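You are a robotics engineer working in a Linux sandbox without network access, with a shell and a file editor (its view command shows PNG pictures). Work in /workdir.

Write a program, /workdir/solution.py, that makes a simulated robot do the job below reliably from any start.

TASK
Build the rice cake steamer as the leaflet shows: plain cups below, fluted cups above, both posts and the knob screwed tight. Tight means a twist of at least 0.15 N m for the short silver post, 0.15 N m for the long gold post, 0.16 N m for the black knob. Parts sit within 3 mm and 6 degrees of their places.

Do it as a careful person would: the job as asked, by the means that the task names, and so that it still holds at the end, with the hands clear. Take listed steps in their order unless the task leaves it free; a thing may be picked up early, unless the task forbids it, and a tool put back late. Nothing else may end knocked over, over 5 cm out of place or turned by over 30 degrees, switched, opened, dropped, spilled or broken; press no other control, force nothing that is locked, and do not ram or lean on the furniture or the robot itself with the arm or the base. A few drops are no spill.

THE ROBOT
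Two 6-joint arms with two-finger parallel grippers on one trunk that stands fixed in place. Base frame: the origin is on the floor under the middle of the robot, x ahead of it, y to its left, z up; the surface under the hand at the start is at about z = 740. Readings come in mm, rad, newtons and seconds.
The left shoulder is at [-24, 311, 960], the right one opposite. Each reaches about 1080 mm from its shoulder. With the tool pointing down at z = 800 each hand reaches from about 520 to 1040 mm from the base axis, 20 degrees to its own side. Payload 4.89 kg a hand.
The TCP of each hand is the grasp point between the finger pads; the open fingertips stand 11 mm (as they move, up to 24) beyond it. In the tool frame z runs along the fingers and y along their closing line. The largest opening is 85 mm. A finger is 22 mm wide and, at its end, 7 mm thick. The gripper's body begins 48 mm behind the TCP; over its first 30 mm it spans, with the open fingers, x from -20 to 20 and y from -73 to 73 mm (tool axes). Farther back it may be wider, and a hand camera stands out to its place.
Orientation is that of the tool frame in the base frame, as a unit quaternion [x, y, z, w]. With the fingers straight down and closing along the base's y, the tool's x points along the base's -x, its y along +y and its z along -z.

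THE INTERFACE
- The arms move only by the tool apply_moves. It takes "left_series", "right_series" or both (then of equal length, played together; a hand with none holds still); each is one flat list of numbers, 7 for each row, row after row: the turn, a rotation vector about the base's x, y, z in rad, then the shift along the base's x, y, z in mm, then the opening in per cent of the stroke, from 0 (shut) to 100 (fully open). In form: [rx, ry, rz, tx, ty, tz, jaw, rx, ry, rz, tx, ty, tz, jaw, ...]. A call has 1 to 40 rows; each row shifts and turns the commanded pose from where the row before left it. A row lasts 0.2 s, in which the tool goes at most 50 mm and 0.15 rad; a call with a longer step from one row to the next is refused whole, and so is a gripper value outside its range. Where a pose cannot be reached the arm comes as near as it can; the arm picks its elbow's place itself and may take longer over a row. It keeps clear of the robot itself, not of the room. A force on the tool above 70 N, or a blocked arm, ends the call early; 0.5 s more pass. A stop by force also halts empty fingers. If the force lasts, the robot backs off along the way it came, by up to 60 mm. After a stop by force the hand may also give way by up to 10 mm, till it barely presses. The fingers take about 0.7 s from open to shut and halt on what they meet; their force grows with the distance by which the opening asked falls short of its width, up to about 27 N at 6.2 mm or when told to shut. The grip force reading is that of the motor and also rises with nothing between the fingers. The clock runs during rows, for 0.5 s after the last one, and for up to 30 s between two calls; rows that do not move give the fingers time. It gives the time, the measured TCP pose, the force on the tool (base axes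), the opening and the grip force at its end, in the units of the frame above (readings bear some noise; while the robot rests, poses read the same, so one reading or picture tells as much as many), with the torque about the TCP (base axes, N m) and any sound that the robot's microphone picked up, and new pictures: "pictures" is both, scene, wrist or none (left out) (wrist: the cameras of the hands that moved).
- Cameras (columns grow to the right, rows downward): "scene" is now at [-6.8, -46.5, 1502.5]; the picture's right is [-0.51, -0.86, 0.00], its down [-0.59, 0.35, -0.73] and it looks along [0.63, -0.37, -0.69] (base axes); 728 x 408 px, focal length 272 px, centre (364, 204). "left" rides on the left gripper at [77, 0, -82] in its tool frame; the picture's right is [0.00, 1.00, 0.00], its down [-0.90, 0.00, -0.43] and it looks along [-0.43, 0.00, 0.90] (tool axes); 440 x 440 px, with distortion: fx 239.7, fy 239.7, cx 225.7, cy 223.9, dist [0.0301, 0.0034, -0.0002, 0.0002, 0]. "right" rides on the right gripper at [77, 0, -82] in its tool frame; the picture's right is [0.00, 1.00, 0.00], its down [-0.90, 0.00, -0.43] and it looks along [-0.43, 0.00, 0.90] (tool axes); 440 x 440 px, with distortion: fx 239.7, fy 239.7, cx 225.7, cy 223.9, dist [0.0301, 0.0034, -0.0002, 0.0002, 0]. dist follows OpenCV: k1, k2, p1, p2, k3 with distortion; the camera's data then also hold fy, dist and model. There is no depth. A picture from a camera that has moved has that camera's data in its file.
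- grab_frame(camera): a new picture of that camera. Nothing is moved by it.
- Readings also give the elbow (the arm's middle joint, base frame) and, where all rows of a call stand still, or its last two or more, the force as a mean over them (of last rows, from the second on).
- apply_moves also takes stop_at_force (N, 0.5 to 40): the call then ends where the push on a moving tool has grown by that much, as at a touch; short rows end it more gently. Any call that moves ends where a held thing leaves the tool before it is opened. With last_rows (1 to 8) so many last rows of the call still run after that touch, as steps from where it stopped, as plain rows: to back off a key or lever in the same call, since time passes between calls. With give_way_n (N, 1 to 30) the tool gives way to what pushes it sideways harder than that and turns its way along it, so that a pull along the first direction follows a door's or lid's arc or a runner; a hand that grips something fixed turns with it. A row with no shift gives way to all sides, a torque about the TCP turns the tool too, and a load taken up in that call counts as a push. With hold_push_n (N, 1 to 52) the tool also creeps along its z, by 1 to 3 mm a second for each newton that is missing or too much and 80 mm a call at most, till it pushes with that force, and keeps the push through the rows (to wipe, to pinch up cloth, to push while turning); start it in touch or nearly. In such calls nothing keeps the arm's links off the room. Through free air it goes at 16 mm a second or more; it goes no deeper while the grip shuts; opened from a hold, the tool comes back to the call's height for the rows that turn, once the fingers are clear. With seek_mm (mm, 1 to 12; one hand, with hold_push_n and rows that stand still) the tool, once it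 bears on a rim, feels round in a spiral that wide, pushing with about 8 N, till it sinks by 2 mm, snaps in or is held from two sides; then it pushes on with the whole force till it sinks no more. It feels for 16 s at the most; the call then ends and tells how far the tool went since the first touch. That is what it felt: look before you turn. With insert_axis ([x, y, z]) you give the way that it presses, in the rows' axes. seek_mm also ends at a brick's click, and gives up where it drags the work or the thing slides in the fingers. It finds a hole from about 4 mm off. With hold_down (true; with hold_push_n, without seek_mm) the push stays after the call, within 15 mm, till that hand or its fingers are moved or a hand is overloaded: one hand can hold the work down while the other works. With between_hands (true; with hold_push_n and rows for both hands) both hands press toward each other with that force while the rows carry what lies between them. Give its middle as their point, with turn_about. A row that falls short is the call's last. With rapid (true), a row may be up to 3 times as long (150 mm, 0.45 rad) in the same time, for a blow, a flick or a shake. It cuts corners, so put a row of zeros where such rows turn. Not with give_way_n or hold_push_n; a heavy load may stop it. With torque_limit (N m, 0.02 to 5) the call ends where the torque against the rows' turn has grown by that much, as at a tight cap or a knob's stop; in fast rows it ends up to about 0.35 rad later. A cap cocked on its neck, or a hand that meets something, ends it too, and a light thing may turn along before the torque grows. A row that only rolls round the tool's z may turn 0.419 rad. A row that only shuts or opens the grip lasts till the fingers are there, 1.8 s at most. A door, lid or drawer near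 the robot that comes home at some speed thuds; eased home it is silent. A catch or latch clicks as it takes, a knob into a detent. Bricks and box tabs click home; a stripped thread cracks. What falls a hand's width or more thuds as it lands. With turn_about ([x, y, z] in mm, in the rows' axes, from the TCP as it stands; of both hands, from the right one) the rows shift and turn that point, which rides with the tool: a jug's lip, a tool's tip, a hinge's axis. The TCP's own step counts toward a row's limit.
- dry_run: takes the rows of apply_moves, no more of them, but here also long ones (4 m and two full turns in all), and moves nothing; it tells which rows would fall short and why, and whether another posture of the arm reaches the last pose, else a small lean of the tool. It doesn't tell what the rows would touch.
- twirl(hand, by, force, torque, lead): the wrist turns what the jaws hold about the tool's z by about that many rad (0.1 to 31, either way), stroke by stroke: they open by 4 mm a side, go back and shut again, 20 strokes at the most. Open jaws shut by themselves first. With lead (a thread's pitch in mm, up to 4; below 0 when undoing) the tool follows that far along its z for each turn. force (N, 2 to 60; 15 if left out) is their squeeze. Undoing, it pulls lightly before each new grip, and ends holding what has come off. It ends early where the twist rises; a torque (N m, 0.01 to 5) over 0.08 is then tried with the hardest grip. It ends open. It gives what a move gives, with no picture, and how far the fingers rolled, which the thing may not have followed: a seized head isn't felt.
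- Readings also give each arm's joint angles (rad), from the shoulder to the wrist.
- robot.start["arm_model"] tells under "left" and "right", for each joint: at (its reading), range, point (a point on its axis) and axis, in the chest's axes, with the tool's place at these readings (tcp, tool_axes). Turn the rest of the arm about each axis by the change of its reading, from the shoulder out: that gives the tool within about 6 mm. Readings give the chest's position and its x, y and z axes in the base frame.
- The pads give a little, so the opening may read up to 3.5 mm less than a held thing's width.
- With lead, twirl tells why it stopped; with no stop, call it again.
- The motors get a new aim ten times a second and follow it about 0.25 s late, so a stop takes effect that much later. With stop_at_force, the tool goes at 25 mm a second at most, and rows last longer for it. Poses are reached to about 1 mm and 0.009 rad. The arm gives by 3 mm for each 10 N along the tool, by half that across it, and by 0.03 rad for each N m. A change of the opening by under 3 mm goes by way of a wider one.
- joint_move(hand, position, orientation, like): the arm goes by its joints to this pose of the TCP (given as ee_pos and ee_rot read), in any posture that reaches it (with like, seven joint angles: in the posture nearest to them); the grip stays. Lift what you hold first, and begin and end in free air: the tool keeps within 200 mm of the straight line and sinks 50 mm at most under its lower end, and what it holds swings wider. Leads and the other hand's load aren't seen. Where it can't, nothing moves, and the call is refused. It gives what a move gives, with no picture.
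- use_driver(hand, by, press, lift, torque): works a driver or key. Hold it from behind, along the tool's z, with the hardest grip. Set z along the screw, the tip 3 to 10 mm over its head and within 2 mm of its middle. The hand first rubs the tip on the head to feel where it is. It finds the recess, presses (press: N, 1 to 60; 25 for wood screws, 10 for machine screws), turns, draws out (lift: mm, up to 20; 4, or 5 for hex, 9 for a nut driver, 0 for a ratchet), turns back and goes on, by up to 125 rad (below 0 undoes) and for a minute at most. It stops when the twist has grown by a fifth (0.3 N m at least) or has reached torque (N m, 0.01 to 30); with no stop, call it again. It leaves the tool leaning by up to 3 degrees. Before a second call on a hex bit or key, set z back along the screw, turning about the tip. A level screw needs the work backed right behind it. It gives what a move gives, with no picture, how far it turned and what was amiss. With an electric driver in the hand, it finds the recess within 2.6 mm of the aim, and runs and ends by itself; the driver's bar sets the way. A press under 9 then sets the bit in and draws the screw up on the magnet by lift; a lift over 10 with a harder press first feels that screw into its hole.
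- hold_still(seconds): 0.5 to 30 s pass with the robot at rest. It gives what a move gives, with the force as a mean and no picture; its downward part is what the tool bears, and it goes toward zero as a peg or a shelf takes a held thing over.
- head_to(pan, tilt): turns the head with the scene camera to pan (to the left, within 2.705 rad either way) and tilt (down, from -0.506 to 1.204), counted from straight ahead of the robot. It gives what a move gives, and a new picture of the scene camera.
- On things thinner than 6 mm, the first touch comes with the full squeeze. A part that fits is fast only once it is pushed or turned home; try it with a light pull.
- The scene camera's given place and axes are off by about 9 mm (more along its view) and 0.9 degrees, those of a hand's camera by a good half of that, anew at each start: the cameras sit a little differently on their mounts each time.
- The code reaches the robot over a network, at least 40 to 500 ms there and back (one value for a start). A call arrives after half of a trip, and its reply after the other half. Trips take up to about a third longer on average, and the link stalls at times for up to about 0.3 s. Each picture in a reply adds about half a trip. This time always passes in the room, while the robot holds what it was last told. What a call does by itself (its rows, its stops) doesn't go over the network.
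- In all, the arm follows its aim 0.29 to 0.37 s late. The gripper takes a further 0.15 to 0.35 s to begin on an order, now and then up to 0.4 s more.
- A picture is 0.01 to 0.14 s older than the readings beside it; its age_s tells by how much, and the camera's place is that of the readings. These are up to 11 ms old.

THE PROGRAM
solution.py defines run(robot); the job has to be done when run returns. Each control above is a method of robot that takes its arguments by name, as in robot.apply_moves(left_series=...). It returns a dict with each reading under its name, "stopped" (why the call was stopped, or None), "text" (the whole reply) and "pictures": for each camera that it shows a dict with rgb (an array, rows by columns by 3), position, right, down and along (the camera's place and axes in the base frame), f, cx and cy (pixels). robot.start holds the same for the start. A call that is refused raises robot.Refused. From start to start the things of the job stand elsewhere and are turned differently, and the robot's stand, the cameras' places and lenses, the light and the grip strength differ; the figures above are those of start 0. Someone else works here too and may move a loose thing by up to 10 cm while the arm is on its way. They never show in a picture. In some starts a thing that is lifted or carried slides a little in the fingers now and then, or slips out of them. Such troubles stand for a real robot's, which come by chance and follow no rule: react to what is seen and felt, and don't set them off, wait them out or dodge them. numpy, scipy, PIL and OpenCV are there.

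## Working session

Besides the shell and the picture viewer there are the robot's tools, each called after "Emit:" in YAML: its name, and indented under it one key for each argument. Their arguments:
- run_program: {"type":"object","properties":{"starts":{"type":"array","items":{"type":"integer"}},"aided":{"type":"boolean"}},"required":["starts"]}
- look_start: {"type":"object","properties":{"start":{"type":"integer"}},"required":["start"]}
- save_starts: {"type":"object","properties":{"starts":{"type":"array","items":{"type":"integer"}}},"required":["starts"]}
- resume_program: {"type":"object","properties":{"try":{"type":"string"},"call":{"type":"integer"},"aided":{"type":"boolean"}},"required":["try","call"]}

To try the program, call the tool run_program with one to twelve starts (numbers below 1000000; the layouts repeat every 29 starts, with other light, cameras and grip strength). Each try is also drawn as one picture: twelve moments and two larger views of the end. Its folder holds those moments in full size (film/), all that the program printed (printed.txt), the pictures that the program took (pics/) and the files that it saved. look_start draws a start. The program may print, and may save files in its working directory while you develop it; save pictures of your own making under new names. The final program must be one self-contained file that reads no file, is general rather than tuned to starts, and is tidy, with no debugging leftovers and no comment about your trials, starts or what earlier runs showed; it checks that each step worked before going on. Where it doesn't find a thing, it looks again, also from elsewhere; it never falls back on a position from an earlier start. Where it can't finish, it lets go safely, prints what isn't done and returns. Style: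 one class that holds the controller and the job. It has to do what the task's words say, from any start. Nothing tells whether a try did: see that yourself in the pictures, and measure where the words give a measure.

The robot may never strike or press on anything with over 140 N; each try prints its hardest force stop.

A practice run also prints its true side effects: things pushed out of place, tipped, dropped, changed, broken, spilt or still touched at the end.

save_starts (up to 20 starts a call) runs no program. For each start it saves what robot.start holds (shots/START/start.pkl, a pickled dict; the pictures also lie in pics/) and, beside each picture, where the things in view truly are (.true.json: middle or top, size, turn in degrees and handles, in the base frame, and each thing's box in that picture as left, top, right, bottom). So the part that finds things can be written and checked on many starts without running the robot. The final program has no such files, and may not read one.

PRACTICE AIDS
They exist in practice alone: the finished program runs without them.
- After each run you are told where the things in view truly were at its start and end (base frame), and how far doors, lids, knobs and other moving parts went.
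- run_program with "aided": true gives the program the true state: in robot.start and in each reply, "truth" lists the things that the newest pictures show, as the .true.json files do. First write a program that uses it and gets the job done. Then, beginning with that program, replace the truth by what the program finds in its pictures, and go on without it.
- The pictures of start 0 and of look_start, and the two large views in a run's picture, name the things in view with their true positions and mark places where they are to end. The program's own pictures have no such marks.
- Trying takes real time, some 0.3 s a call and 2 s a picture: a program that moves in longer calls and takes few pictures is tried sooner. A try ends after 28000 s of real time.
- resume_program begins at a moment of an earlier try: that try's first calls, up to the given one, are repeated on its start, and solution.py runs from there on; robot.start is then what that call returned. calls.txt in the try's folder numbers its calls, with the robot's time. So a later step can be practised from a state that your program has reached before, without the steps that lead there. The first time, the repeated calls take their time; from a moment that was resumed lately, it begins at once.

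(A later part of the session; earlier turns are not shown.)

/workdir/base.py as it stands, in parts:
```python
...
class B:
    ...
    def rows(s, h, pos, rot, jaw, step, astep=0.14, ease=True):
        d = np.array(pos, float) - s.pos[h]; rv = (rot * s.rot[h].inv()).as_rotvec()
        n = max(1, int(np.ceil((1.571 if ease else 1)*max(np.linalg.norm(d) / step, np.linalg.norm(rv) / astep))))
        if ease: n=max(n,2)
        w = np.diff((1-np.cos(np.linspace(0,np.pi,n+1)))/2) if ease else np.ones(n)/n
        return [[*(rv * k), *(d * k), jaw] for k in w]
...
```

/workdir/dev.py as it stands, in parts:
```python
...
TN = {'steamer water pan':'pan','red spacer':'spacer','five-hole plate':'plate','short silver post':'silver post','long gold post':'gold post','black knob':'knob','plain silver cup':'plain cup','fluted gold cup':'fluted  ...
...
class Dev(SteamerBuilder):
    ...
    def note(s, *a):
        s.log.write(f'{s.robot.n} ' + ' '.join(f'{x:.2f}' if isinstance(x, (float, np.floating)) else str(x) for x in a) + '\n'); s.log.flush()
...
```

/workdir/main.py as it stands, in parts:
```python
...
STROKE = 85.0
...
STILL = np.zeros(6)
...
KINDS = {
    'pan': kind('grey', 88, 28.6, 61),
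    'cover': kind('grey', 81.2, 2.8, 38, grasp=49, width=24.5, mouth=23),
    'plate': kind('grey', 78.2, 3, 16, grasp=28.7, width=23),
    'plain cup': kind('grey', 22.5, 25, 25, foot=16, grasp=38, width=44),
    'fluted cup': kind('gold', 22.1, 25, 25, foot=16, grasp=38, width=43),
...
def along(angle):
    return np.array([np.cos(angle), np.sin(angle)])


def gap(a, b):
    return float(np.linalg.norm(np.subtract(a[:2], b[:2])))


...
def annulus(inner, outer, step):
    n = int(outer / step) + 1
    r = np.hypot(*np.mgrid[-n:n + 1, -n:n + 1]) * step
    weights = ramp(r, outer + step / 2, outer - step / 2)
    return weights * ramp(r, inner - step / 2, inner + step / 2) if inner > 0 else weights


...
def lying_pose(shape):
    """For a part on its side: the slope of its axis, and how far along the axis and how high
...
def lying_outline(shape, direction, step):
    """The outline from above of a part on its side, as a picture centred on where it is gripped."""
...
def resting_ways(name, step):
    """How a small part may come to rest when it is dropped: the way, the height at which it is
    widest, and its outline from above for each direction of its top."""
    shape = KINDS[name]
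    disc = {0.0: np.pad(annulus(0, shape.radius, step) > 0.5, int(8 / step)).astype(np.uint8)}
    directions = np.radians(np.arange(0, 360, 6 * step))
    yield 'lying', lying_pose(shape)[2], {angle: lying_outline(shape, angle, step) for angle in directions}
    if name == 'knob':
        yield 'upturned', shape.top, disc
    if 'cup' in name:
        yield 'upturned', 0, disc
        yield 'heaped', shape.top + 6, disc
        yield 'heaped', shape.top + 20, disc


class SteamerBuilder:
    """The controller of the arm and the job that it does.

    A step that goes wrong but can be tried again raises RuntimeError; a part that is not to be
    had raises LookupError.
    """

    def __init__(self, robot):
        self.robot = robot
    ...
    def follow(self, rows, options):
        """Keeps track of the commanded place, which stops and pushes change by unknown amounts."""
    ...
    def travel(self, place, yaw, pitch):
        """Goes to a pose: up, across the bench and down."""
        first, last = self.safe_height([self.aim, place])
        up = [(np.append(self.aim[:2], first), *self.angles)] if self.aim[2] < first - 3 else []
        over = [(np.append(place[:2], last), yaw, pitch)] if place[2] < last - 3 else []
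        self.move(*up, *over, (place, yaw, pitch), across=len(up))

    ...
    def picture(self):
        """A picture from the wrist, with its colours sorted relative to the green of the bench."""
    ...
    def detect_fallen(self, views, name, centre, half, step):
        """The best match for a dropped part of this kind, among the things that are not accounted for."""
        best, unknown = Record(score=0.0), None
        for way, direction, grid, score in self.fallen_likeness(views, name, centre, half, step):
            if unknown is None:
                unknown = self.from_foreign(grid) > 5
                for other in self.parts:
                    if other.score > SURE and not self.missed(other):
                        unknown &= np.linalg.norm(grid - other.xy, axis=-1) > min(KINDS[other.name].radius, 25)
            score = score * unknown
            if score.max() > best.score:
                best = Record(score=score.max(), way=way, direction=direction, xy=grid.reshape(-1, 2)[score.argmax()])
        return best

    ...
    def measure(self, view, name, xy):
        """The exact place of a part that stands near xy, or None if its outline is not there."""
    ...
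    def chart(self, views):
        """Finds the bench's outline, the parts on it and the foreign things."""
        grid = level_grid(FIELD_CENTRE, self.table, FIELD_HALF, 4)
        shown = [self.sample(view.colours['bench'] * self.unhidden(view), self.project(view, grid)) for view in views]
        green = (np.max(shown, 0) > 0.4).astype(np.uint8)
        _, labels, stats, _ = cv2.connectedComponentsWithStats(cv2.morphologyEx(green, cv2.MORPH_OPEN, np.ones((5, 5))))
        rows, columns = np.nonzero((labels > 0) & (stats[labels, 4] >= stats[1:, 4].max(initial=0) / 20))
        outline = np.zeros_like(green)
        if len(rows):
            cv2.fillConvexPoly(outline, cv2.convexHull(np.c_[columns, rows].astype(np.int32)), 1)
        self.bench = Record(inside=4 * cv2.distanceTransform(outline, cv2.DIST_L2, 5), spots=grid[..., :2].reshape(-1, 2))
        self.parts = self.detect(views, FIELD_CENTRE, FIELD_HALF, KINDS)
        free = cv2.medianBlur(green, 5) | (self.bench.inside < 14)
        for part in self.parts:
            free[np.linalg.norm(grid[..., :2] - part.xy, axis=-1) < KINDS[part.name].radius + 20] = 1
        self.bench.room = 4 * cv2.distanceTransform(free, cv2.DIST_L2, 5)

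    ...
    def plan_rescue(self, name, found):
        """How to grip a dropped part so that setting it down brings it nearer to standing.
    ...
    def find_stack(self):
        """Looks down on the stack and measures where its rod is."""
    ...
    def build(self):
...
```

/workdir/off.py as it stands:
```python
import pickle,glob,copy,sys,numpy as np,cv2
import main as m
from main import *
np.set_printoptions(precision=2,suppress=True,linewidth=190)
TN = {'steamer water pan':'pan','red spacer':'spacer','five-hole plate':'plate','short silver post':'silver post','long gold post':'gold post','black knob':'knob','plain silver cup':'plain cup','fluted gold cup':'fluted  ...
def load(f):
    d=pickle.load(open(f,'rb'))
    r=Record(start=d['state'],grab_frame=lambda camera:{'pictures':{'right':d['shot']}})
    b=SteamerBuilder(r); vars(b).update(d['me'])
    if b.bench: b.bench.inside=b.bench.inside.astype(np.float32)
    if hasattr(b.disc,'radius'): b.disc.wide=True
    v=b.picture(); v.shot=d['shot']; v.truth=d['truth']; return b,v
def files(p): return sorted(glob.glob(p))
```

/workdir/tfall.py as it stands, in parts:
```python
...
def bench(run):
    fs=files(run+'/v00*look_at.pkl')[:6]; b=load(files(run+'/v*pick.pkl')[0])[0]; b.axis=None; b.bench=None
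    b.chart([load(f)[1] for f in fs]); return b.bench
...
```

```bash
cd /workdir && python - <<'E'
s=open('main.py').read()
def rep(a,b,n=1):
    global s
    assert s.count(a)==n,(s.count(a),a)
    s=s.replace(a,b)
i=s.index("    shape = KINDS[name]\n    disc = {0.0"); j=s.index("class SteamerBuilder")
s=s[:i]+'''    def disc(radius):
        return {0.0: np.pad(annulus(0, radius, step) > 0.5, int(8 / step)).astype(np.uint8)}

    shape = KINDS[name]
    directions = np.radians(np.arange(0, 360, 6 * step))
    yield 'lying', lying_pose(shape)[2], {angle: lying_outline(shape, angle, step) for angle in directions}
    if name == 'knob':
        yield 'upturned', shape.face, disc(shape.radius + 1)
    if 'cup' in name:
        yield 'upturned', shape.top, disc(shape.foot + 2)    # its wall mirrors the bench
        yield 'heaped', shape.top + 6, disc(shape.radius)
        yield 'heaped', shape.top + 20, disc(shape.radius)


'''+s[j:]
rep("unknown &= np.linalg.norm(grid - other.xy, axis=-1) > min(KINDS[other.name].radius, 25)",
    "unknown &= np.linalg.norm(grid - other.xy, axis=-1) > (15 if KINDS[name].wide else KINDS[other.name].radius)")
rep('''the way, the height at which it is
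    widest, and its outline from above for each direction of its top."""''','''the way, the height of its outline
    from above, and that outline for each direction of its top."""''')
open('main.py','w').write(s)
E
python tfall.py
cat > exp4.py <<'E'

class Exp(Dev):
    chance = {'plain cup': 0.3, 'fluted cup': 0.3, 'plate': 0.6, 'cover': 0.5, 'knob': 0.7, 'spacer': 0.3, 'silver post': 0.4, 'gold post': 0.4}
    fresh = False; rng = None; drops = 0; calm = 0
    def pick(s, part):
        r = super().pick(part)
        if s.rng is None: s.rng = np.random.default_rng(int(abs(s.axis[0]) * 100) + 7)
        s.calm -= 1
        s.fresh = r and s.calm <= 0 and s.rng.random() < s.chance[part.name]; return r
    def play(s, rows, **k):
        if not s.fresh or not s.held or len(rows) < 7: return super().play(rows, **k)
        n = int(len(rows) * s.rng.uniform(0.15, 0.62)); s.fresh = False; s.calm = 3; jaw = 100 * (s.held.width + 7) / STROKE; name = s.held.name
        s.state = s.robot.apply_moves(right_series=[float(v) for i, r in enumerate(rows[:n + 5]) for v in (*r, jaw if i >= n else 0)])
        s.follow(rows[:n + 5], {}); s.robot.hold_still(seconds=1.5); s.picture()
        at = s.aim - np.sum(rows[n:n + 5], 0)[3:]
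        w = [(*map(int, t['centre']), round(t['tilt'])) for t in s.robot.truth if TN.get(t['name']) == name]
        s.note('DROPPED', name, f'row {n}/{len(rows)} at', at.round(), 'R', gap(at, s.axis), 'now', [x for x in w if x[3] > 4 or gap(x, at) < 70])
        return super().play([STILL])
def run(robot):
    d = Exp(robot)
    try: d.build(); d.find_stack()
    except Exception: print(traceback.format_exc()[-900:])
E
cat main.py dev.py exp4.py > solution.py
```

```text
023_start21 195 plain cup {'lying': (0.73, 151, array([ 269.2, -665. ])), 'upturned': (0.62, 0, array([ 279.7, -668.5])), 'heaped': (0.47, 0, array([ 274.1, -669.9]))}
022_start12 51 plain cup {'lying': (0.67, 214, array([ 331.7, -665.3])), 'upturned': (0.87, 0, array([ 341.5, -659. ])), 'heaped': (0.36, 0, array([ 348.5, -659. ]))}
022_start12 113 fluted cup {'lying': (0.91, 210, array([ 419.3, -642.9])), 'upturned': (0.75, 0, array([ 428.4, -636.6])), 'heaped': (0.52, 0, array([ 424.9, -639.4]))}
022_start12 206 plain cup {'lying': (0.61, 311, array([ 350.6, -665.1])), 'upturned': (0.86, 0, array([ 342.2, -657.4])), 'heaped': (0.34, 0, array([ 349.9, -659.5]))}
022_start8 263 spacer {'lying': (0.81, 214, array([ 686.7, -404.3]))}
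022_start8 214 fluted cup {'lying': (0.55, 223, array([ 432.7, -623.3])), 'upturned': (0.44, 0, array([ 443.9, -615.6])), 'heaped': (0.64, 0, array([ 439.7, -619.1]))}
022_start8 127 knob {'lying': (0.81, 315, array([ 512.7, -476.8])), 'upturned': (0.86, 0, array([ 511.3, -475.4]))}
022_start8 179 plain cup {'lying': (0.72, 8, array([ 561.6, -394.5])), 'upturned': (0.55, 0, array([ 551.8, -391. ])), 'heaped': (0.7, 0, array([ 553.9, -398.7]))}
022_start12 113 fluted cup {'lying': (0.65, 223, array([ 502.7, -555.9])), 'upturned': (0.47, 0, array([ 502. , -558.7])), 'heaped': (0.92, 0, array([ 503.4, -556.6]))}
022_start12 51 plain cup {'lying': (0.21, 38, array([ 347.7, -705.4])), 'upturned': (0.17, 0, array([ 347.7, -705.4])), 'heaped': (0.14, 0, array([ 347.7, -704.7]))}
far 023_start21 193 plain cup {'score': np.float32(0.5324192), 'way': 'upturned', 'direction': 0.0, 'xy': array([ 282., -668.])} want [276, -668] 11.3
far 022_start12 49 plain cup {'score': np.float32(0.77877736), 'way': 'upturned', 'direction': 0.0, 'xy': array([ 342., -662.])} want [342, -662] 10.6
far 022_start12 111 fluted cup {'score': np.float32(0.7820536), 'way': 'lying', 'direction': np.float64(3.5604716740684323), 'xy': array([ 418., -642.])} want [425, -640] 10.9
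far 022_start8 191 plain cup {'score': np.float32(0.7166131), 'way': 'lying', 'direction': np.float64(4.60766922526503), 'xy': array([ 550., -404.])} want [553, -394] 11.0
far 022_start8 226 fluted cup {'score': np.float32(0.5819842), 'way': 'heaped', 'direction': 0.0, 'xy': array([ 436., -620.])} want [437, -619] 11.3
far 022_start8 261 spacer {'score': np.float32(0.5647252), 'way': 'lying', 'direction': np.float64(0.6283185307179586), 'xy': array([ 688., -402.])} want [688, -403] 9.1
far 022_start8 125 knob {'score': np.float32(0.7084496), 'way': 'lying', 'direction': np.float64(5.235987755982989), 'xy': array([ 512., -474.])} want [512, -474] 9.9
far 022_start8 49 plain cup {'score': np.float32(0.47559953), 'way': 'lying', 'direction': np.float64(3.9793506945470716), 'xy': array([ 836., -216.])} want [0, 0] 11.4
```

```bash
cd /workdir && cat > t2.py <<'E'
from tfall import *
run='runs/023_start21'
b,v=load(run+'/v0150_pick.pkl'); b.bench=bench(run); b.lost=None
b.parts=[p for p in b.parts if gap(p.xy,b.tcp)>20]
b.held=Record(name='plain cup',foot=np.array([0,0,38.]),lean=0.,turn=0,width=44)
def play(rows,**k):
    r=np.array(rows); print(len(r), 'max step',np.linalg.norm(r[:,3:],axis=1).max().round(1),np.linalg.norm(r[:,:3],axis=1).max().round(3)); p=b.aim+np.cumsum(r[:,3:],0)
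    print([(int(gap(x,b.axis)),int(x[2]-740-38)) for x in p]); b.state=dict(b.state,right_ee_pos=p[-1])
b.play=play
for st in ([606,-343,790],[338,-606,790],[466,-578,790],[636,-265,790]):
    b.aim=np.array(st,float); t=time.time()
    b.travel(np.append(b.axis + 45 * along(b.facing), b.table + b.disc.face + 170), b.facing, 0.0); print(time.time()-t)
b.held=None
for f in (Record(way='lying',direction=2.63,xy=np.array([269,-665.])),Record(way='upturned',direction=0,xy=np.array([342,-662.])),Record(way='heaped',direction=0,xy=np.array([442,-662.])),Record(way='lying',direction=2.63,xy=np.array([520,-650.]))):
    print(vars(b.plan_rescue('plain cup',f)))
im=np.clip(b.bench.room*2,0,255).astype(np.uint8); im[b.bench.inside==0]//=3; cv2.imwrite('pics/m1.png',cv2.resize(im,None,fx=3,fy=3,interpolation=0))
E
python t2.py
```

```text
13 max step 45.8 0.004
[(208, 29), (208, 46), (202, 50), (186, 64), (166, 89), (139, 121), (95, 126), (50, 126), (11, 135), (19, 149), (38, 158), (44, 161), (44, 161)]
0.049478769302368164
21 max step 46.8 0.004
[(462, 30), (462, 68), (462, 87), (458, 87), (445, 88), (424, 90), (396, 92), (362, 94), (322, 97), (279, 100), (234, 103), (187, 106), (151, 128), (111, 140), (74, 146), (46, 151), (32, 155), (35, 158), (42, 160), (44, 161), (44, 161)]
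0.048201560974121094
17 max step 43.1 0.004
[(332, 26), (332, 40), (327, 40), (312, 42), (291, 50), (262, 60), (225, 63), (188, 76), (154, 103), (121, 126), (82, 126), (51, 137), (33, 147), (34, 154), (41, 159), (44, 161), (44, 161)]
0.05067920684814453
14 max step 44.7 0.004
[(242, 39), (242, 66), (238, 71), (226, 85), (197, 87), (161, 95), (132, 126), (88, 126), (47, 131), (17, 143), (24, 153), (39, 158), (44, 161), (44, 161)]
0.05144333839416504
{'place': array([ 269.  , -665.  ,  774.32]), 'yaw': -0.5115926535897926, 'pitch': 0.0, 'lean': 0.0, 'foot': array([ 269.  , -665.  ,  740.41]), 'merit': np.float64(-4.165880527870856), 'last': 0.0}
{'place': array([ 354.68, -662.  ,  766.35]), 'yaw': np.float64(-3.141592653589793), 'pitch': 0.61, 'lean': np.float64(-0.7064282682416306), 'foot': array([ 320.22, -662.  ,  737.75]), 'merit': 13.61, 'last': False}
{'place': array([ 442.  , -662.  ,  789.54]), 'yaw': np.float64(-0.5235987755982991), 'pitch': 0.0, 'lean': 0.0, 'foot': array([ 442.  , -662.  ,  743.54]), 'merit': np.float64(7.927671450025759), 'last': True}
{'place': array([ 513.94, -646.6 ,  772.13]), 'yaw': -0.5115926535897921, 'pitch': 0.61, 'lean': np.float64(-0.7064282682416306), 'foot': array([ 541.1 , -661.85,  755.89]), 'merit': 13.61, 'last': 0.61}
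```

View /workdir/pics/m1.png

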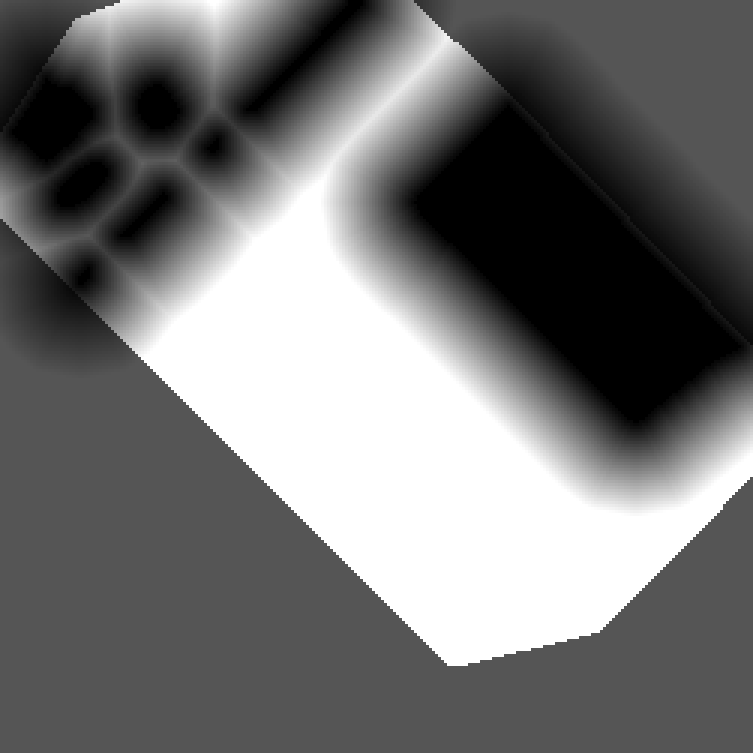

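```bash
cd /workdir && python - <<'E'
s=open('main.py').read()
a="free = cv2.medianBlur(green, 5) | (self.bench.inside < 14)"
assert a in s
s=s.replace(a,"free = cv2.morphologyEx(green, cv2.MORPH_CLOSE, np.ones((5, 5))) | (self.bench.inside < 14)")
open('main.py','w').write(s)
E
python t2.py | sed -n 4,5p | cut -c1-200; cat main.py dev.py exp4.py > solution.py
```

```text
21 max step 45.5 0.004
[(462, 26), (462, 40), (458, 40), (446, 41), (427, 42), (401, 44), (369, 46), (332, 49), (291, 54), (251, 68), (206, 71), (174, 100), (138, 122), (100, 129), (67, 138), (42, 146), (31, 152), (35, 157)
```

Emit:
run_program:
  starts: [26,27,28,21,2,11]
  aided: true

```text
start 26: the program ran to its end; ended at 779 s after 344 calls; force stops 0; side effects: st cup03 is still touched; picture: runs/024_start26/film.png
truly, at the start (base frame, mm): steamer water pan middle [782.0, -468.0, 770.0], turned -138.0 degrees; red spacer middle [701.0, -197.0, 752.0], turned 64.0 degrees; five-hole plate middle [939.0, -324.0, 748.0], turned -140.0 degrees; plain silver cup middle [569.0, -355.0, 753.0], turned 137.0 degrees; plain silver cup middle [497.0, -503.0, 753.0], turned -40.0 degrees; plain silver cup middle [632.0, -282.0, 753.0], turned 23.0 degrees; plain silver cup middle [395.0, -548.0, 753.0], turned 53.0 degrees; plain silver cup middle [474.0, -579.0, 753.0], turned -39.0 degrees; five-hole plate middle [852.0, -151.0, 748.0], turned -137.0 degrees; fluted gold cup middle [642.0, -396.0, 753.0], turned 68.0 degrees; fluted gold cup middle [579.0, -466.0, 753.0], turned 118.0 degrees; fluted gold cup middle [714.0, -329.0, 753.0], turned 48.0 degrees; fluted gold cup middle [431.0, -670.0, 753.0], turned -72.0 degrees; fluted gold cup middle [337.0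, -617.0, 753.0], turned -156.0 degrees; cone drip cover middle [619.0, -654.0, 759.0], turned 136.0 degrees; short silver post middle [517.0, -436.0, 771.0], turned 152.0 degrees
truly, at the end (base frame, mm): steamer water pan middle [782.0, -470.0, 770.0], turned -138.0 degrees; red spacer middle [782.0, -470.0, 760.0], turned 64.0 degrees; five-hole plate middle [782.0, -470.0, 780.0], turned -143.0 degrees; plain silver cup middle [752.0, -512.0, 774.0], turned -9.0 degrees; plain silver cup middle [782.0, -418.0, 775.0], turned -99.0 degrees; plain silver cup middle [733.0, -454.0, 775.0], turned 36.0 degrees; plain silver cup middle [832.0, -453.0, 775.0], turned 30.0 degrees; five-hole plate middle [790.0, -301.0, 762.0], turned -139.0 degrees; fluted gold cup middle [642.0, -395.0, 753.0], turned 70.0 degrees; fluted gold cup middle [579.0, -466.0, 753.0], turned 118.0 degrees; fluted gold cup middle [714.0, -329.0, 753.0], turned 48.0 degrees; fluted gold cup middle [337.0, -617.0, 753.0], turned -156.0 degrees; cone drip cover middle [619.0, -654.0, 759.0], turned 136.0 degrees; short silver post middle [782.0, -470.0, 819.0], turned 132.0 degrees; long gold post middle [556.0, -530.0, 776.0], turned -110.0 degrees; black knob middle [718.0, -256.0, 752.0], turned 103.0 degrees
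Setback: the plate slipped out of the fingers.
Setback: the plain cup slipped out of the fingers.
Setback: the plain cup slipped out of the fingers.
Given up: no plain cup could be picked up. Not done: plain cup, plate, gold post, fluted cup, cover, knob.

start 27: the program ran to its end; ended at 1075 s after 488 calls; force stops 0; side effects: none; picture: runs/024_start27/film.png
truly, at the start (base frame, mm): steamer water pan middle [773.0, -469.0, 770.0], turned -134.0 degrees; red spacer middle [699.0, -310.0, 752.0], turned -109.0 degrees; five-hole plate middle [933.0, -346.0, 748.0], turned -135.0 degrees; plain silver cup middle [575.0, -353.0, 753.0], turned 50.0 degrees; plain silver cup middle [530.0, -410.0, 753.0], turned 147.0 degrees; plain silver cup middle [488.0, -480.0, 753.0], turned 137.0 degrees; plain silver cup middle [412.0, -518.0, 753.0], turned 24.0 degrees; plain silver cup middle [360.0, -685.0, 753.0], turned -4.0 degrees; five-hole plate middle [837.0, -174.0, 748.0], turned 141.0 degrees; fluted gold cup middle [654.0, -378.0, 753.0], turned 46.0 degrees; fluted gold cup middle [584.0, -491.0, 753.0], turned -12.0 degrees; fluted gold cup middle [476.0, -562.0, 753.0], turned 136.0 degrees; fluted gold cup middle [425.0, -631.0, 753.0], turned 131.0 degrees; fluted gold cup middle [489.0, -727.0, 753.0], turned 34.0 degrees; cone drip cover middle [626.0, -633.0, 759.0], turned 135.0 degrees; short silver post middle [736.0, -280.0, 771.0], turned 46.0 degrees
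truly, at the end (base frame, mm): steamer water pan middle [770.0, -470.0, 770.0], turned -137.0 degrees; five-hole plate middle [771.0, -470.0, 830.0], turned -130.0 degrees; plain silver cup middle [810.0, -504.0, 773.0], turned 19.0 degrees; plain silver cup middle [751.0, -518.0, 774.0], turned 32.0 degrees; plain silver cup middle [719.0, -466.0, 775.0], turned 163.0 degrees; plain silver cup middle [759.0, -420.0, 773.0], turned -47.0 degrees; five-hole plate middle [771.0, -470.0, 780.0], turned 157.0 degrees; fluted gold cup middle [751.0, -519.0, 823.0], turned -52.0 degrees; fluted gold cup middle [719.0, -467.0, 825.0], turned 3.0 degrees; fluted gold cup middle [758.0, -420.0, 824.0], turned -12.0 degrees; cone drip cover middle [771.0, -470.0, 879.0], turned 128.0 degrees; short silver post middle [770.0, -470.0, 819.0], turned 29.0 degrees; black knob middle [770.0, -470.0, 910.0], turned -153.0 degrees; leaflet middle [928.0, -623.0, 873.0], turned -135.0 degrees
Setback: the plate slipped out of the fingers.
Setback: the plate slipped out of the fingers.
Setback: the fluted cup slipped out of the fingers.
Setback: the fluted cup slipped out of the fingers.
The steamer is built.

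start 28: the program ran to its end; ended at 294 s after 127 calls; force stops 0; side effects: none; picture: runs/024_start28/film.png
truly, at the start (base frame, mm): steamer water pan middle [743.0, -496.0, 770.0], turned -140.0 degrees; red spacer middle [773.0, -330.0, 752.0], turned 27.0 degrees; five-hole plate middle [898.0, -382.0, 748.0], turned -135.0 degrees; plain silver cup middle [572.0, -351.0, 753.0], turned -137.0 degrees; plain silver cup middle [381.0, -567.0, 753.0], turned -47.0 degrees; plain silver cup middle [464.0, -479.0, 753.0], turned -88.0 degrees; plain silver cup middle [348.0, -681.0, 753.0], turned 14.0 degrees; plain silver cup middle [276.0, -650.0, 753.0], turned 45.0 degrees; five-hole plate middle [849.0, -191.0, 748.0], turned -110.0 degrees; fluted gold cup middle [612.0, -411.0, 753.0], turned 113.0 degrees; fluted gold cup middle [703.0, -346.0, 753.0], turned -128.0 degrees; fluted gold cup middle [550.0, -513.0, 753.0], turned 158.0 degrees; fluted gold cup middle [493.0, -566.0, 753.0], turned 151.0 degrees; fluted gold cup middle [435.0, -757.0, 753.0], turned 58.0 degrees; cone drip cover middle [580.0, -675.0, 759.0], turned -49.0 degrees; short silver post middle [651.0, -288.0, 771.0], turned 3.0 degrees
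truly, at the end (base frame, mm): steamer water pan middle [743.0, -497.0, 770.0], turned -140.0 degrees; red spacer middle [768.0, -400.0, 749.0], turned 46.0 degrees; five-hole plate middle [898.0, -382.0, 748.0], turned -135.0 degrees; plain silver cup middle [572.0, -351.0, 753.0], turned -137.0 degrees; plain silver cup middle [464.0, -479.0, 753.0], turned -88.0 degrees; plain silver cup middle [348.0, -681.0, 753.0], turned 14.0 degrees; plain silver cup middle [276.0, -650.0, 753.0], turned 45.0 degrees; five-hole plate middle [849.0, -191.0, 748.0], turned -110.0 degrees; fluted gold cup middle [612.0, -411.0, 753.0], turned 113.0 degrees; fluted gold cup middle [703.0, -346.0, 753.0], turned -128.0 degrees; fluted gold cup middle [550.0, -513.0, 753.0], turned 158.0 degrees; fluted gold cup middle [435.0, -757.0, 753.0], turned 58.0 degrees; cone drip cover middle [580.0, -675.0, 759.0], turned -49.0 degrees; short silver post middle [651.0, -288.0, 771.0], turned 3.0 degrees; long gold post middle [702.0, -239.0, 776.0], turned -148.0 degrees; black knob middle [530.0, -403.0, 752.0], turned -55.0 degrees
Setback: the spacer slipped out of the fingers.
Given up: no spacer could be picked up. Not done: spacer, plate, silver post, plain cup, plate, gold post, fluted cup, cover, knob.

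start 21: the program ran to its end; ended at 1171 s after 556 calls; force stops 0; side effects: st knob on the floor; picture: runs/024_start21/film.png
truly, at the start (base frame, mm): steamer water pan middle [776.0, -461.0, 770.0], turned -132.0 degrees; red spacer middle [528.0, -431.0, 752.0], turned -53.0 degrees; five-hole plate middle [946.0, -330.0, 748.0], turned -136.0 degrees; plain silver cup middle [606.0, -343.0, 753.0], turned 25.0 degrees; plain silver cup middle [636.0, -265.0, 753.0], turned 20.0 degrees; plain silver cup middle [472.0, -456.0, 753.0], turned 152.0 degrees; plain silver cup middle [466.0, -578.0, 753.0], turned 147.0 degrees; plain silver cup middle [338.0, -606.0, 753.0], turned 83.0 degrees; five-hole plate middle [873.0, -105.0, 748.0], turned -33.0 degrees; fluted gold cup middle [818.0, -287.0, 753.0], turned 122.0 degrees; fluted gold cup middle [587.0, -469.0, 753.0], turned -61.0 degrees; fluted gold cup middle [421.0, -738.0, 753.0], turned -170.0 degrees; fluted gold cup middle [542.0, -523.0, 753.0], turned -137.0 degrees; fluted gold cup middle [511.0, -772.0, 753.0], turned 142.0 degrees; cone drip cover middle [621.0, -637.0, 759.0], turned 135.0 degrees; short silver post middle [793.0, -224.0, 771.0], turned 42.0 degrees
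truly, at the end (base frame, mm): steamer water pan middle [770.0, -459.0, 770.0], turned -132.0 degrees; five-hole plate middle [770.0, -459.0, 830.0], turned -99.0 degrees; plain silver cup middle [735.0, -421.0, 773.0], turned 13.0 degrees; plain silver cup middle [723.0, -481.0, 773.0], turned 85.0 degrees; five-hole plate middle [770.0, -459.0, 780.0], turned -101.0 degrees; fluted gold cup middle [778.0, -510.0, 825.0], turned 61.0 degrees; fluted gold cup middle [733.0, -422.0, 825.0], turned -149.0 degrees; fluted gold cup middle [723.0, -482.0, 825.0], turned -160.0 degrees; cone drip cover middle [770.0, -459.0, 879.0], turned 134.0 degrees; long gold post middle [770.0, -459.0, 874.0], turned -146.0 degrees; black knob middle [679.0, 493.0, 12.0], turned -150.0 degrees; leaflet middle [942.0, -611.0, 873.0], turned -135.0 degrees
truly, parts that move: mailer left inner wall turns from 90 (shut) to 0 (open) degrees: -0 at the start, -0 to -0 on the way, -0 at the end
Setback: the plate slipped out of the fingers.
Setback: the plain cup slipped out of the fingers.
Setback: the plain cup slipped out of the fingers.
Setback: the plate slipped out of the fingers.
Setback: the gold post does not go down on the rod.
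Setback: the knob slipped out of the fingers.
Given up: no knob could be picked up. Not done: knob.

start 2: the program ran to its end; ended at 625 s after 315 calls; force stops 0; side effects: none; picture: runs/024_start2/film.png
truly, at the start (base frame, mm): steamer water pan middle [767.0, -534.0, 770.0], turned -135.0 degrees; red spacer middle [825.0, -368.0, 752.0], turned -131.0 degrees; five-hole plate middle [933.0, -417.0, 748.0], turned -135.0 degrees; plain silver cup middle [575.0, -432.0, 753.0], turned -99.0 degrees; plain silver cup middle [655.0, -403.0, 753.0], turned -58.0 degrees; plain silver cup middle [485.0, -649.0, 753.0], turned 39.0 degrees; plain silver cup middle [565.0, -852.0, 753.0], turned 171.0 degrees; plain silver cup middle [546.0, -569.0, 753.0], turned 126.0 degrees; five-hole plate middle [884.0, -226.0, 748.0], turned -110.0 degrees; fluted gold cup middle [617.0, -491.0, 753.0], turned 142.0 degrees; fluted gold cup middle [427.0, -725.0, 753.0], turned 75.0 degrees; fluted gold cup middle [484.0, -501.0, 753.0], turned 135.0 degrees; fluted gold cup middle [446.0, -590.0, 753.0], turned -123.0 degrees; fluted gold cup middle [326.0, -671.0, 753.0], turned 84.0 degrees; cone drip cover middle [626.0, -704.0, 759.0], turned 135.0 degrees; short silver post middle [783.0, -340.0, 771.0], turned 15.0 degrees
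truly, at the end (base frame, mm): steamer water pan middle [762.0, -534.0, 770.0], turned -141.0 degrees; five-hole plate middle [762.0, -534.0, 780.0], turned -145.0 degrees; plain silver cup middle [778.0, -302.0, 753.0], turned -10.0 degrees; plain silver cup middle [667.0, -401.0, 758.0], turned -28.0 degrees; plain silver cup middle [649.0, -546.0, 758.0], turned 174.0 degrees; plain silver cup middle [859.0, -311.0, 753.0], turned -127.0 degrees; plain silver cup middle [812.0, -519.0, 775.0], turned 178.0 degrees; five-hole plate middle [766.0, -421.0, 776.0], turned -122.0 degrees; fluted gold cup middle [617.0, -491.0, 753.0], turned 142.0 degrees; fluted gold cup middle [427.0, -725.0, 753.0], turned 75.0 degrees; fluted gold cup middle [484.0, -501.0, 753.0], turned 135.0 degrees; fluted gold cup middle [326.0, -671.0, 753.0], turned 84.0 degrees; cone drip cover middle [626.0, -704.0, 759.0], turned 135.0 degrees; short silver post middle [762.0, -534.0, 819.0], turned -11.0 degrees; long gold post middle [613.0, -344.0, 776.0], turned -132.0 degrees; black knob middle [704.0, -332.0, 752.0], turned -122.0 degrees
Setback: the plate slipped out of the fingers.
Setback: the plain cup slipped out of the fingers.
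Setback: the plain cup does not go into its hole.
Setback: the plain cup does not go into its hole.
Setback: the plain cup does not go into its hole.
Setback: the plain cup does not go into its hole.
Setback: the plain cup does not go into its hole.
Setback: the plain cup slipped out of the fingers.
Given up: the setbacks do not end. Not done: plain cup, plate, gold post, fluted cup, cover, knob.

start 11: the program ran to its end; ended at 830 s after 409 calls; force stops 0; side effects: none; picture: runs/024_start11/film.png
truly, at the start (base frame, mm): steamer water pan middle [680.0, -557.0, 770.0], turned -135.0 degrees; red spacer middle [556.0, -353.0, 752.0], turned 82.0 degrees; five-hole plate middle [863.0, -375.0, 748.0], turned -133.0 degrees; plain silver cup middle [507.0, -411.0, 753.0], turned 15.0 degrees; plain silver cup middle [442.0, -482.0, 753.0], turned 147.0 degrees; plain silver cup middle [402.0, -543.0, 753.0], turned 161.0 degrees; plain silver cup middle [466.0, -848.0, 753.0], turned 173.0 degrees; plain silver cup middle [283.0, -635.0, 753.0], turned -48.0 degrees; five-hole plate middle [724.0, -233.0, 748.0], turned 126.0 degrees; fluted gold cup middle [580.0, -464.0, 753.0], turned -24.0 degrees; fluted gold cup middle [520.0, -507.0, 753.0], turned 147.0 degrees; fluted gold cup middle [438.0, -620.0, 753.0], turned 143.0 degrees; fluted gold cup middle [390.0, -669.0, 753.0], turned -59.0 degrees; fluted gold cup middle [352.0, -751.0, 753.0], turned 134.0 degrees; cone drip cover middle [537.0, -719.0, 759.0], turned -49.0 degrees; short silver post middle [663.0, -384.0, 771.0], turned 30.0 degrees
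truly, at the end (base frame, mm): steamer water pan middle [662.0, -563.0, 770.0], turned -136.0 degrees; red spacer middle [663.0, -562.0, 760.0], turned 79.0 degrees; five-hole plate middle [661.0, -563.0, 830.0], turned -164.0 degrees; plain silver cup middle [616.0, -587.0, 774.0], turned 82.0 degrees; plain silver cup middle [625.0, -527.0, 775.0], turned 148.0 degrees; plain silver cup middle [685.0, -517.0, 774.0], turned 123.0 degrees; plain silver cup middle [671.0, -614.0, 773.0], turned 130.0 degrees; plain silver cup middle [714.0, -571.0, 775.0], turned -18.0 degrees; five-hole plate middle [662.0, -563.0, 780.0], turned 117.0 degrees; fluted gold cup middle [580.0, -464.0, 753.0], turned -24.0 degrees; fluted gold cup middle [520.0, -507.0, 753.0], turned 147.0 degrees; fluted gold cup middle [438.0, -620.0, 753.0], turned 143.0 degrees; fluted gold cup middle [390.0, -669.0, 753.0], turned -59.0 degrees; fluted gold cup middle [352.0, -751.0, 753.0], turned 134.0 degrees; cone drip cover middle [537.0, -719.0, 759.0], turned -49.0 degrees; short silver post middle [662.0, -563.0, 819.0], turned 25.0 degrees
Setback: the silver post slipped out of the fingers.
Setback: the plain cup slipped out of the fingers.
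Setback: the plate slipped out of the fingers.
Setback: the plate slipped out of the fingers.
Given up: no gold post could be picked up. Not done: gold post, fluted cup, cover, knob.
```

```bash
cd /workdir; cat > drops.sh <<'E'
for d in "$@"; do echo "== $d"; grep -E '^[0-9]+ (DROPPED|FALLEN|PLAN|TAKEOUT|ASIDE|at |measure.*NONE)' $d/log.txt | sed 's/  */ /g' | cut -c1-170 | tr '\n' '|' | sed 's/|\([0-9]* DROPPED\)/\n\1/g' | cut -c1-${W:-1500}; echo; done
E
bash drops.sh runs/024_*
```

```text
== runs/024_start11
63 DROPPED silver post row 4/12 at [ 669. -407. 828.] R 150.36 now [(672, -418, 771, 0)]
150 DROPPED plain cup row 2/15 at [ 442. -482. 818.] R 249.88 now [(439, -479, 753, 0)]|224 FALLEN plate heaped 0.96 0.00 [ 864. -374.] true [863.0, -374.0, 748.0] 0|226 FALLEN plate heaped 0.99 0.00 [ 863.1 -373.5] true [863.0, -374.0, 748.0] 0|226 PLAN 0.00 0.00 7.96|230 ASIDE plate 0.00|234 at [ 796. -200.]
246 DROPPED plate row 10/18 at [ 739. -375. 906.] R 189.87 now [(741, -447, 773, 19)]|261 FALLEN plate heaped 0.79 0.00 [ 738. -452.] true [741.0, -447.0, 773.0] 19|263 FALLEN plate heaped 0.94 0.00 [ 735.7 -455.7] true [741.0, -447.0, 773.0] 19|263 PLAN 0.52 0.00 -2.68|268 ASIDE plate 0.00|272 at [ 796. -200.]|293 measure gold post [ 770.4 -474.7] NONE None|301 measure gold post [ 776.4 -490.7] NONE [785.0, -519.0, 751.0]|305 measure gold post [ 774.4 -492.7] NONE [785.0, -519.0, 751.0]|321 measure gold post [ 782. -516.] NONE [785.0, -519.0, 751.0]|335 measure gold post [ 784. -520.] NONE [785.0, -519.0, 751.0]|339 measure gold post [ 786. -520.] NONE [785.0, -519.0, 751.0]|353 FALLEN gold post lying 0.66 288.00 [ 780. -504.] true [785.0, -519.0, 751.0] 90|355 FALLEN gold post lying 0.84 289.80 [ 781.2 -506.3] true [785.0, -519.0, 751.0] 90|355 PLAN -1.23 0.00 -21.77|362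 measure gold post [ 940. -200.] NONE [785.0, -519.0, 751.0]|376 FALLEN gold post lying 0.65 288.00 [ 782. -504.] true [785.0, -519.0, 751.0] 90|378 FALLEN gold post lying 0.84 289.80 [ 781.1 -506.3] true [785.0, -519.0, 751.0] 90|378 PLAN -1.23 0.00 -21.77|395 FALLEN gold post lying 0.66 288.00 [ 782. -506.] true [785.0, -519.0, 751.0] 90|397 FALLEN gold post lying 0.84 289.80 [ 781.1 -506.2] true [785.0, -519.0, 751.0] 90|397 PLAN -1.23 0.00 -21.77|

== runs/024_start2
49 DROPPED plate row 9/15 at [ 812. -417. 872.] R 125.30 now [(813, -448, 773, 17)]|64 FALLEN plate heaped 0.85 0.00 [ 806. -460.] true [813.0, -448.0, 773.0] 17|66 FALLEN plate heaped 0.73 0.00 [ 807.9 -456.7] true [813.0, -448.0, 773.0] 17|66 PLAN 1.05 0.00 -10.70
143 DROPPED plain cup row 8/16 at [ 625. -610. 873.] R 161.69 now [(649, -546, 758, 74)]|181 ASIDE plain cup -0.00|185 at [ 780. -324.]|206 ASIDE plain cup 0.00|210 at [ 676. -400.]|214 measure plain cup [ 662. -400.] NONE [667.0, -401.0, 758.0]|221 measure plain cup [ 648.8 -543. ] NONE [649.0, -546.0, 758.0]|244 ASIDE plain cup -0.00|248 at [ 572. -572.]|269 ASIDE plain cup -0.00|273 at [ 860. -312.]|293 ASIDE plain cup 0.00|297 at [ 776. -324.]
309 DROPPED plain cup row 2/13 at [ 775. -320. 820.] R 214.39 now [(778, -302, 753, 0), (667, -401, 758, 74), (649, -546, 758, 74)]|

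== runs/024_start21
51 DROPPED plate row 8/17 at [ 838. -237. 850.] R 230.89 now []|66 FALLEN plate heaped 0.86 0.00 [ 830. -342.] true [831.0, -343.0, 775.0] 1|68 FALLEN plate heaped 0.65 0.00 [ 829.8 -344.3] true [831.0, -343.0, 775.0] 1|68 PLAN 1.05 0.00 7.66|73 ASIDE plate 0.00|77 at [ 864. -168.]
172 DROPPED plain cup row 7/16 at [ 586. -465. 847.] R 191.75 now [(644, -463, 753, 0)]
217 DROPPED plain cup row 4/11 at [ 644. -463. 904.] R 132.97 now [(637, -472, 753, 0)]|242 measure plain cup [ 262. -898.] NONE [637.0, -472.0, 753.0]|246 measure plain cup [ 302. -726.] NONE [637.0, -472.0, 753.0]
288 DROPPED plate row 4/13 at [ 943. -333. 872.] R 210.21 now [(933, -342, 748, 0)]|303 FALLEN plate heaped 0.98 0.00 [ 932. -342.] true [933.0, -342.0, 748.0] 0|305 FALLEN plate heaped 0.98 0.00 [ 932.5 -341.5] true [933.0, -342.0, 748.0] 0|305 PLAN 0.00 0.00 7.97|309 ASIDE plate 0.00|313 at [ 808. -172.]|349 ASIDE gold post 0.00|353 at [ 644. -388.]
498 DROPPED knob row 9/15 at [ 771. -367. 953.] R 92.13 now []|515 FALLEN knob lying 0.31 288.00 [ 322. -730.] true [679.0, 493.0, 12.0] 0|527 FALLEN knob lying 0.29 288.00 [ 322. -732.] true [679.0, 493.0, 12.0] 0|539 FALLEN knob lying 0.31 288.00 [ 322. -730.] true [679.0, 493.0, 12.0] 0|551 FALLEN knob lying 0.30 288.00 [ 322. -730.] true [679.0, 493.0, 12.0] 0|

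== runs/024_start26
52 DROPPED plate row 3/15 at [ 850. -157. 810.] R 319.37 now [(848, -171, 748, 0)]|67 FALLEN plate heaped 0.98 0.00 [ 848. -172.] true [848.0, -171.0, 748.0] 0|69 FALLEN plate heaped 0.99 0.00 [ 848.5 -170.8] true [848.0, -171.0, 748.0] 0|69 PLAN -0.00 0.00 7.97|73 ASIDE plate 0.00|77 at [ 796. -304.]|81 measure plate [ 796. -304.] NONE [795.0, -304.0, 763.0]
149 DROPPED plain cup row 8/19 at [ 519. -531. 865.] R 271.17 now [(497, -504, 753, 0), (162, -39, 64, 75), (474, -579, 753, 0)]|161 measure plain cup [ 474.2 -579.1] NONE [427.0, -532.0, 753.0]
202 DROPPED plain cup row 7/14 at [ 667. -409. 905.] R 130.17 now [(162, -39, 64, 75)]|243 measure plain cup [ 260. -902.] NONE [752.0, -512.0, 774.0]|259 FALLEN plain cup lying 0.52 60.00 [ 812. -242.] true [782.0, -417.0, 775.0] 0|261 FALLEN plain cup lying 0.59 58.80 [ 823.4 -239.7] true [782.0, -417.0, 775.0] 0|261 PLAN 1.03 0.00 6.74|267 measure plain cup [ 268. -890.] NONE [752.0, -512.0, 774.0]|281 FALLEN plain cup lying 0.48 12.00 [ 760. -250.] true [782.0, -418.0, 775.0] 0|283 FALLEN plain cup lying 0.58 54.60 [ 820.4 -238.6] true [782.0, -418.0, 775.0] 0|283 PLAN 0.95 0.00 6.76|289 measure plain cup [ 268. -888.] NONE [752.0, -512.0, 774.0]|303 FALLEN plain cup upturned 0.54 0.00 [ 842. -314.] true [782.0, -418.0, 775.0] 0|305 FALLEN plain cup lying 0.57 348.60 [ 855.5 -316.6] true [782.0, -418.0, 775.0] 0|305 PLAN -0.20 0.00 7.00|311 measure plain cup [ 266. -894.] NONE [752.0, -512.0, 774.0]|315 measure plain cup [ 260. -902.] NONE [752.0, -512.0, 774.0]|319 measure plain cup [ 300. -728.] NONE [752.0, -512.0, 774.0]|333 FALLEN plain cup lying 0.49 108.00 [ 722. -248.] true [782.0, -418.0, 775.0] 0|335 FALLEN plain cup upturned 0.58 0.00 [ 721.5 -257.6] true [782.0, -418.0, 775.0] 0|335 PLAN -0.52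 0.61 13.61|

== runs/024_start27
51 DROPPED plate row 6/14 at [ 820. -253. 846.] R 220.60 now [(815, -305, 767, 12)]|66 FALLEN plate heaped 0.76 0.00 [ 812. -304.] true [815.0, -305.0, 767.0] 12|68 FALLEN plate heaped 0.77 0.00 [ 809. -302.1] true [815.0, -305.0, 767.0] 12|68 PLAN -0.00 0.00 7.99|73 ASIDE plate 0.00|77 at [ 860. -136.]
220 DROPPED plate row 4/13 at [ 933. -347. 882.] R 202.37 now [(927, -352, 748, 0)]|235 FALLEN plate heaped 0.97 0.00 [ 926. -354.] true [927.0, -352.0, 748.0] 0|237 FALLEN plate heaped 0.99 0.00 [ 927.2 -352.1] true [927.0, -352.0, 748.0] 0|237 PLAN -0.00 0.00 7.96|241 ASIDE plate 0.00|245 at [ 860. -136.]
317 DROPPED fluted cup row 5/19 at [ 463. -618. 821.] R 343.78 now [(476, -561, 753, 0), (506, -597, 753, 0)]
390 DROPPED fluted cup row 5/14 at [ 654. -378. 935.] R 150.34 now [(655, -378, 753, 0)]|

== runs/024_start28
33 DROPPED spacer row 5/11 at [ 775. -387. 849.] R 113.73 now [(768, -400, 749, 90)]|40 measure spacer [ 765.5 -402.5] NONE [768.0, -400.0, 749.0]|44 measure spacer [ 765.5 -398.5] NONE [768.0, -400.0, 749.0]|58 FALLEN spacer lying 0.56 324.00 [ 768. -398.] true [768.0, -400.0, 749.0] 90|60 FALLEN spacer lying 0.83 134.40 [ 766.7 -398.6] true [768.0, -400.0, 749.0] 90|60 PLAN -0.80 0.61 -8.77|77 FALLEN spacer lying 0.56 144.00 [ 766. -396.] true [768.0, -400.0, 749.0] 90|79 FALLEN spacer lying 0.82 319.20 [ 769.6 -401.5] true [768.0, -400.0, 749.0] 90|79 PLAN -0.71 0.00 -17.48|96 FALLEN spacer lying 0.54 144.00 [ 764. -396.] true [768.0, -400.0, 749.0] 90|98 FALLEN spacer lying 0.82 134.40 [ 766.9 -398.7] true [768.0, -400.0, 749.0] 90|98 PLAN -0.80 0.61 -8.83|115 FALLEN spacer lying 0.56 144.00 [ 764. -396.] true [768.0, -400.0, 749.0] 90|117 FALLEN spacer lying 0.84 319.20 [ 769.7 -401.5] true [768.0, -400.0, 749.0]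 90|117 PLAN -0.71 0.00 -17.45|
```

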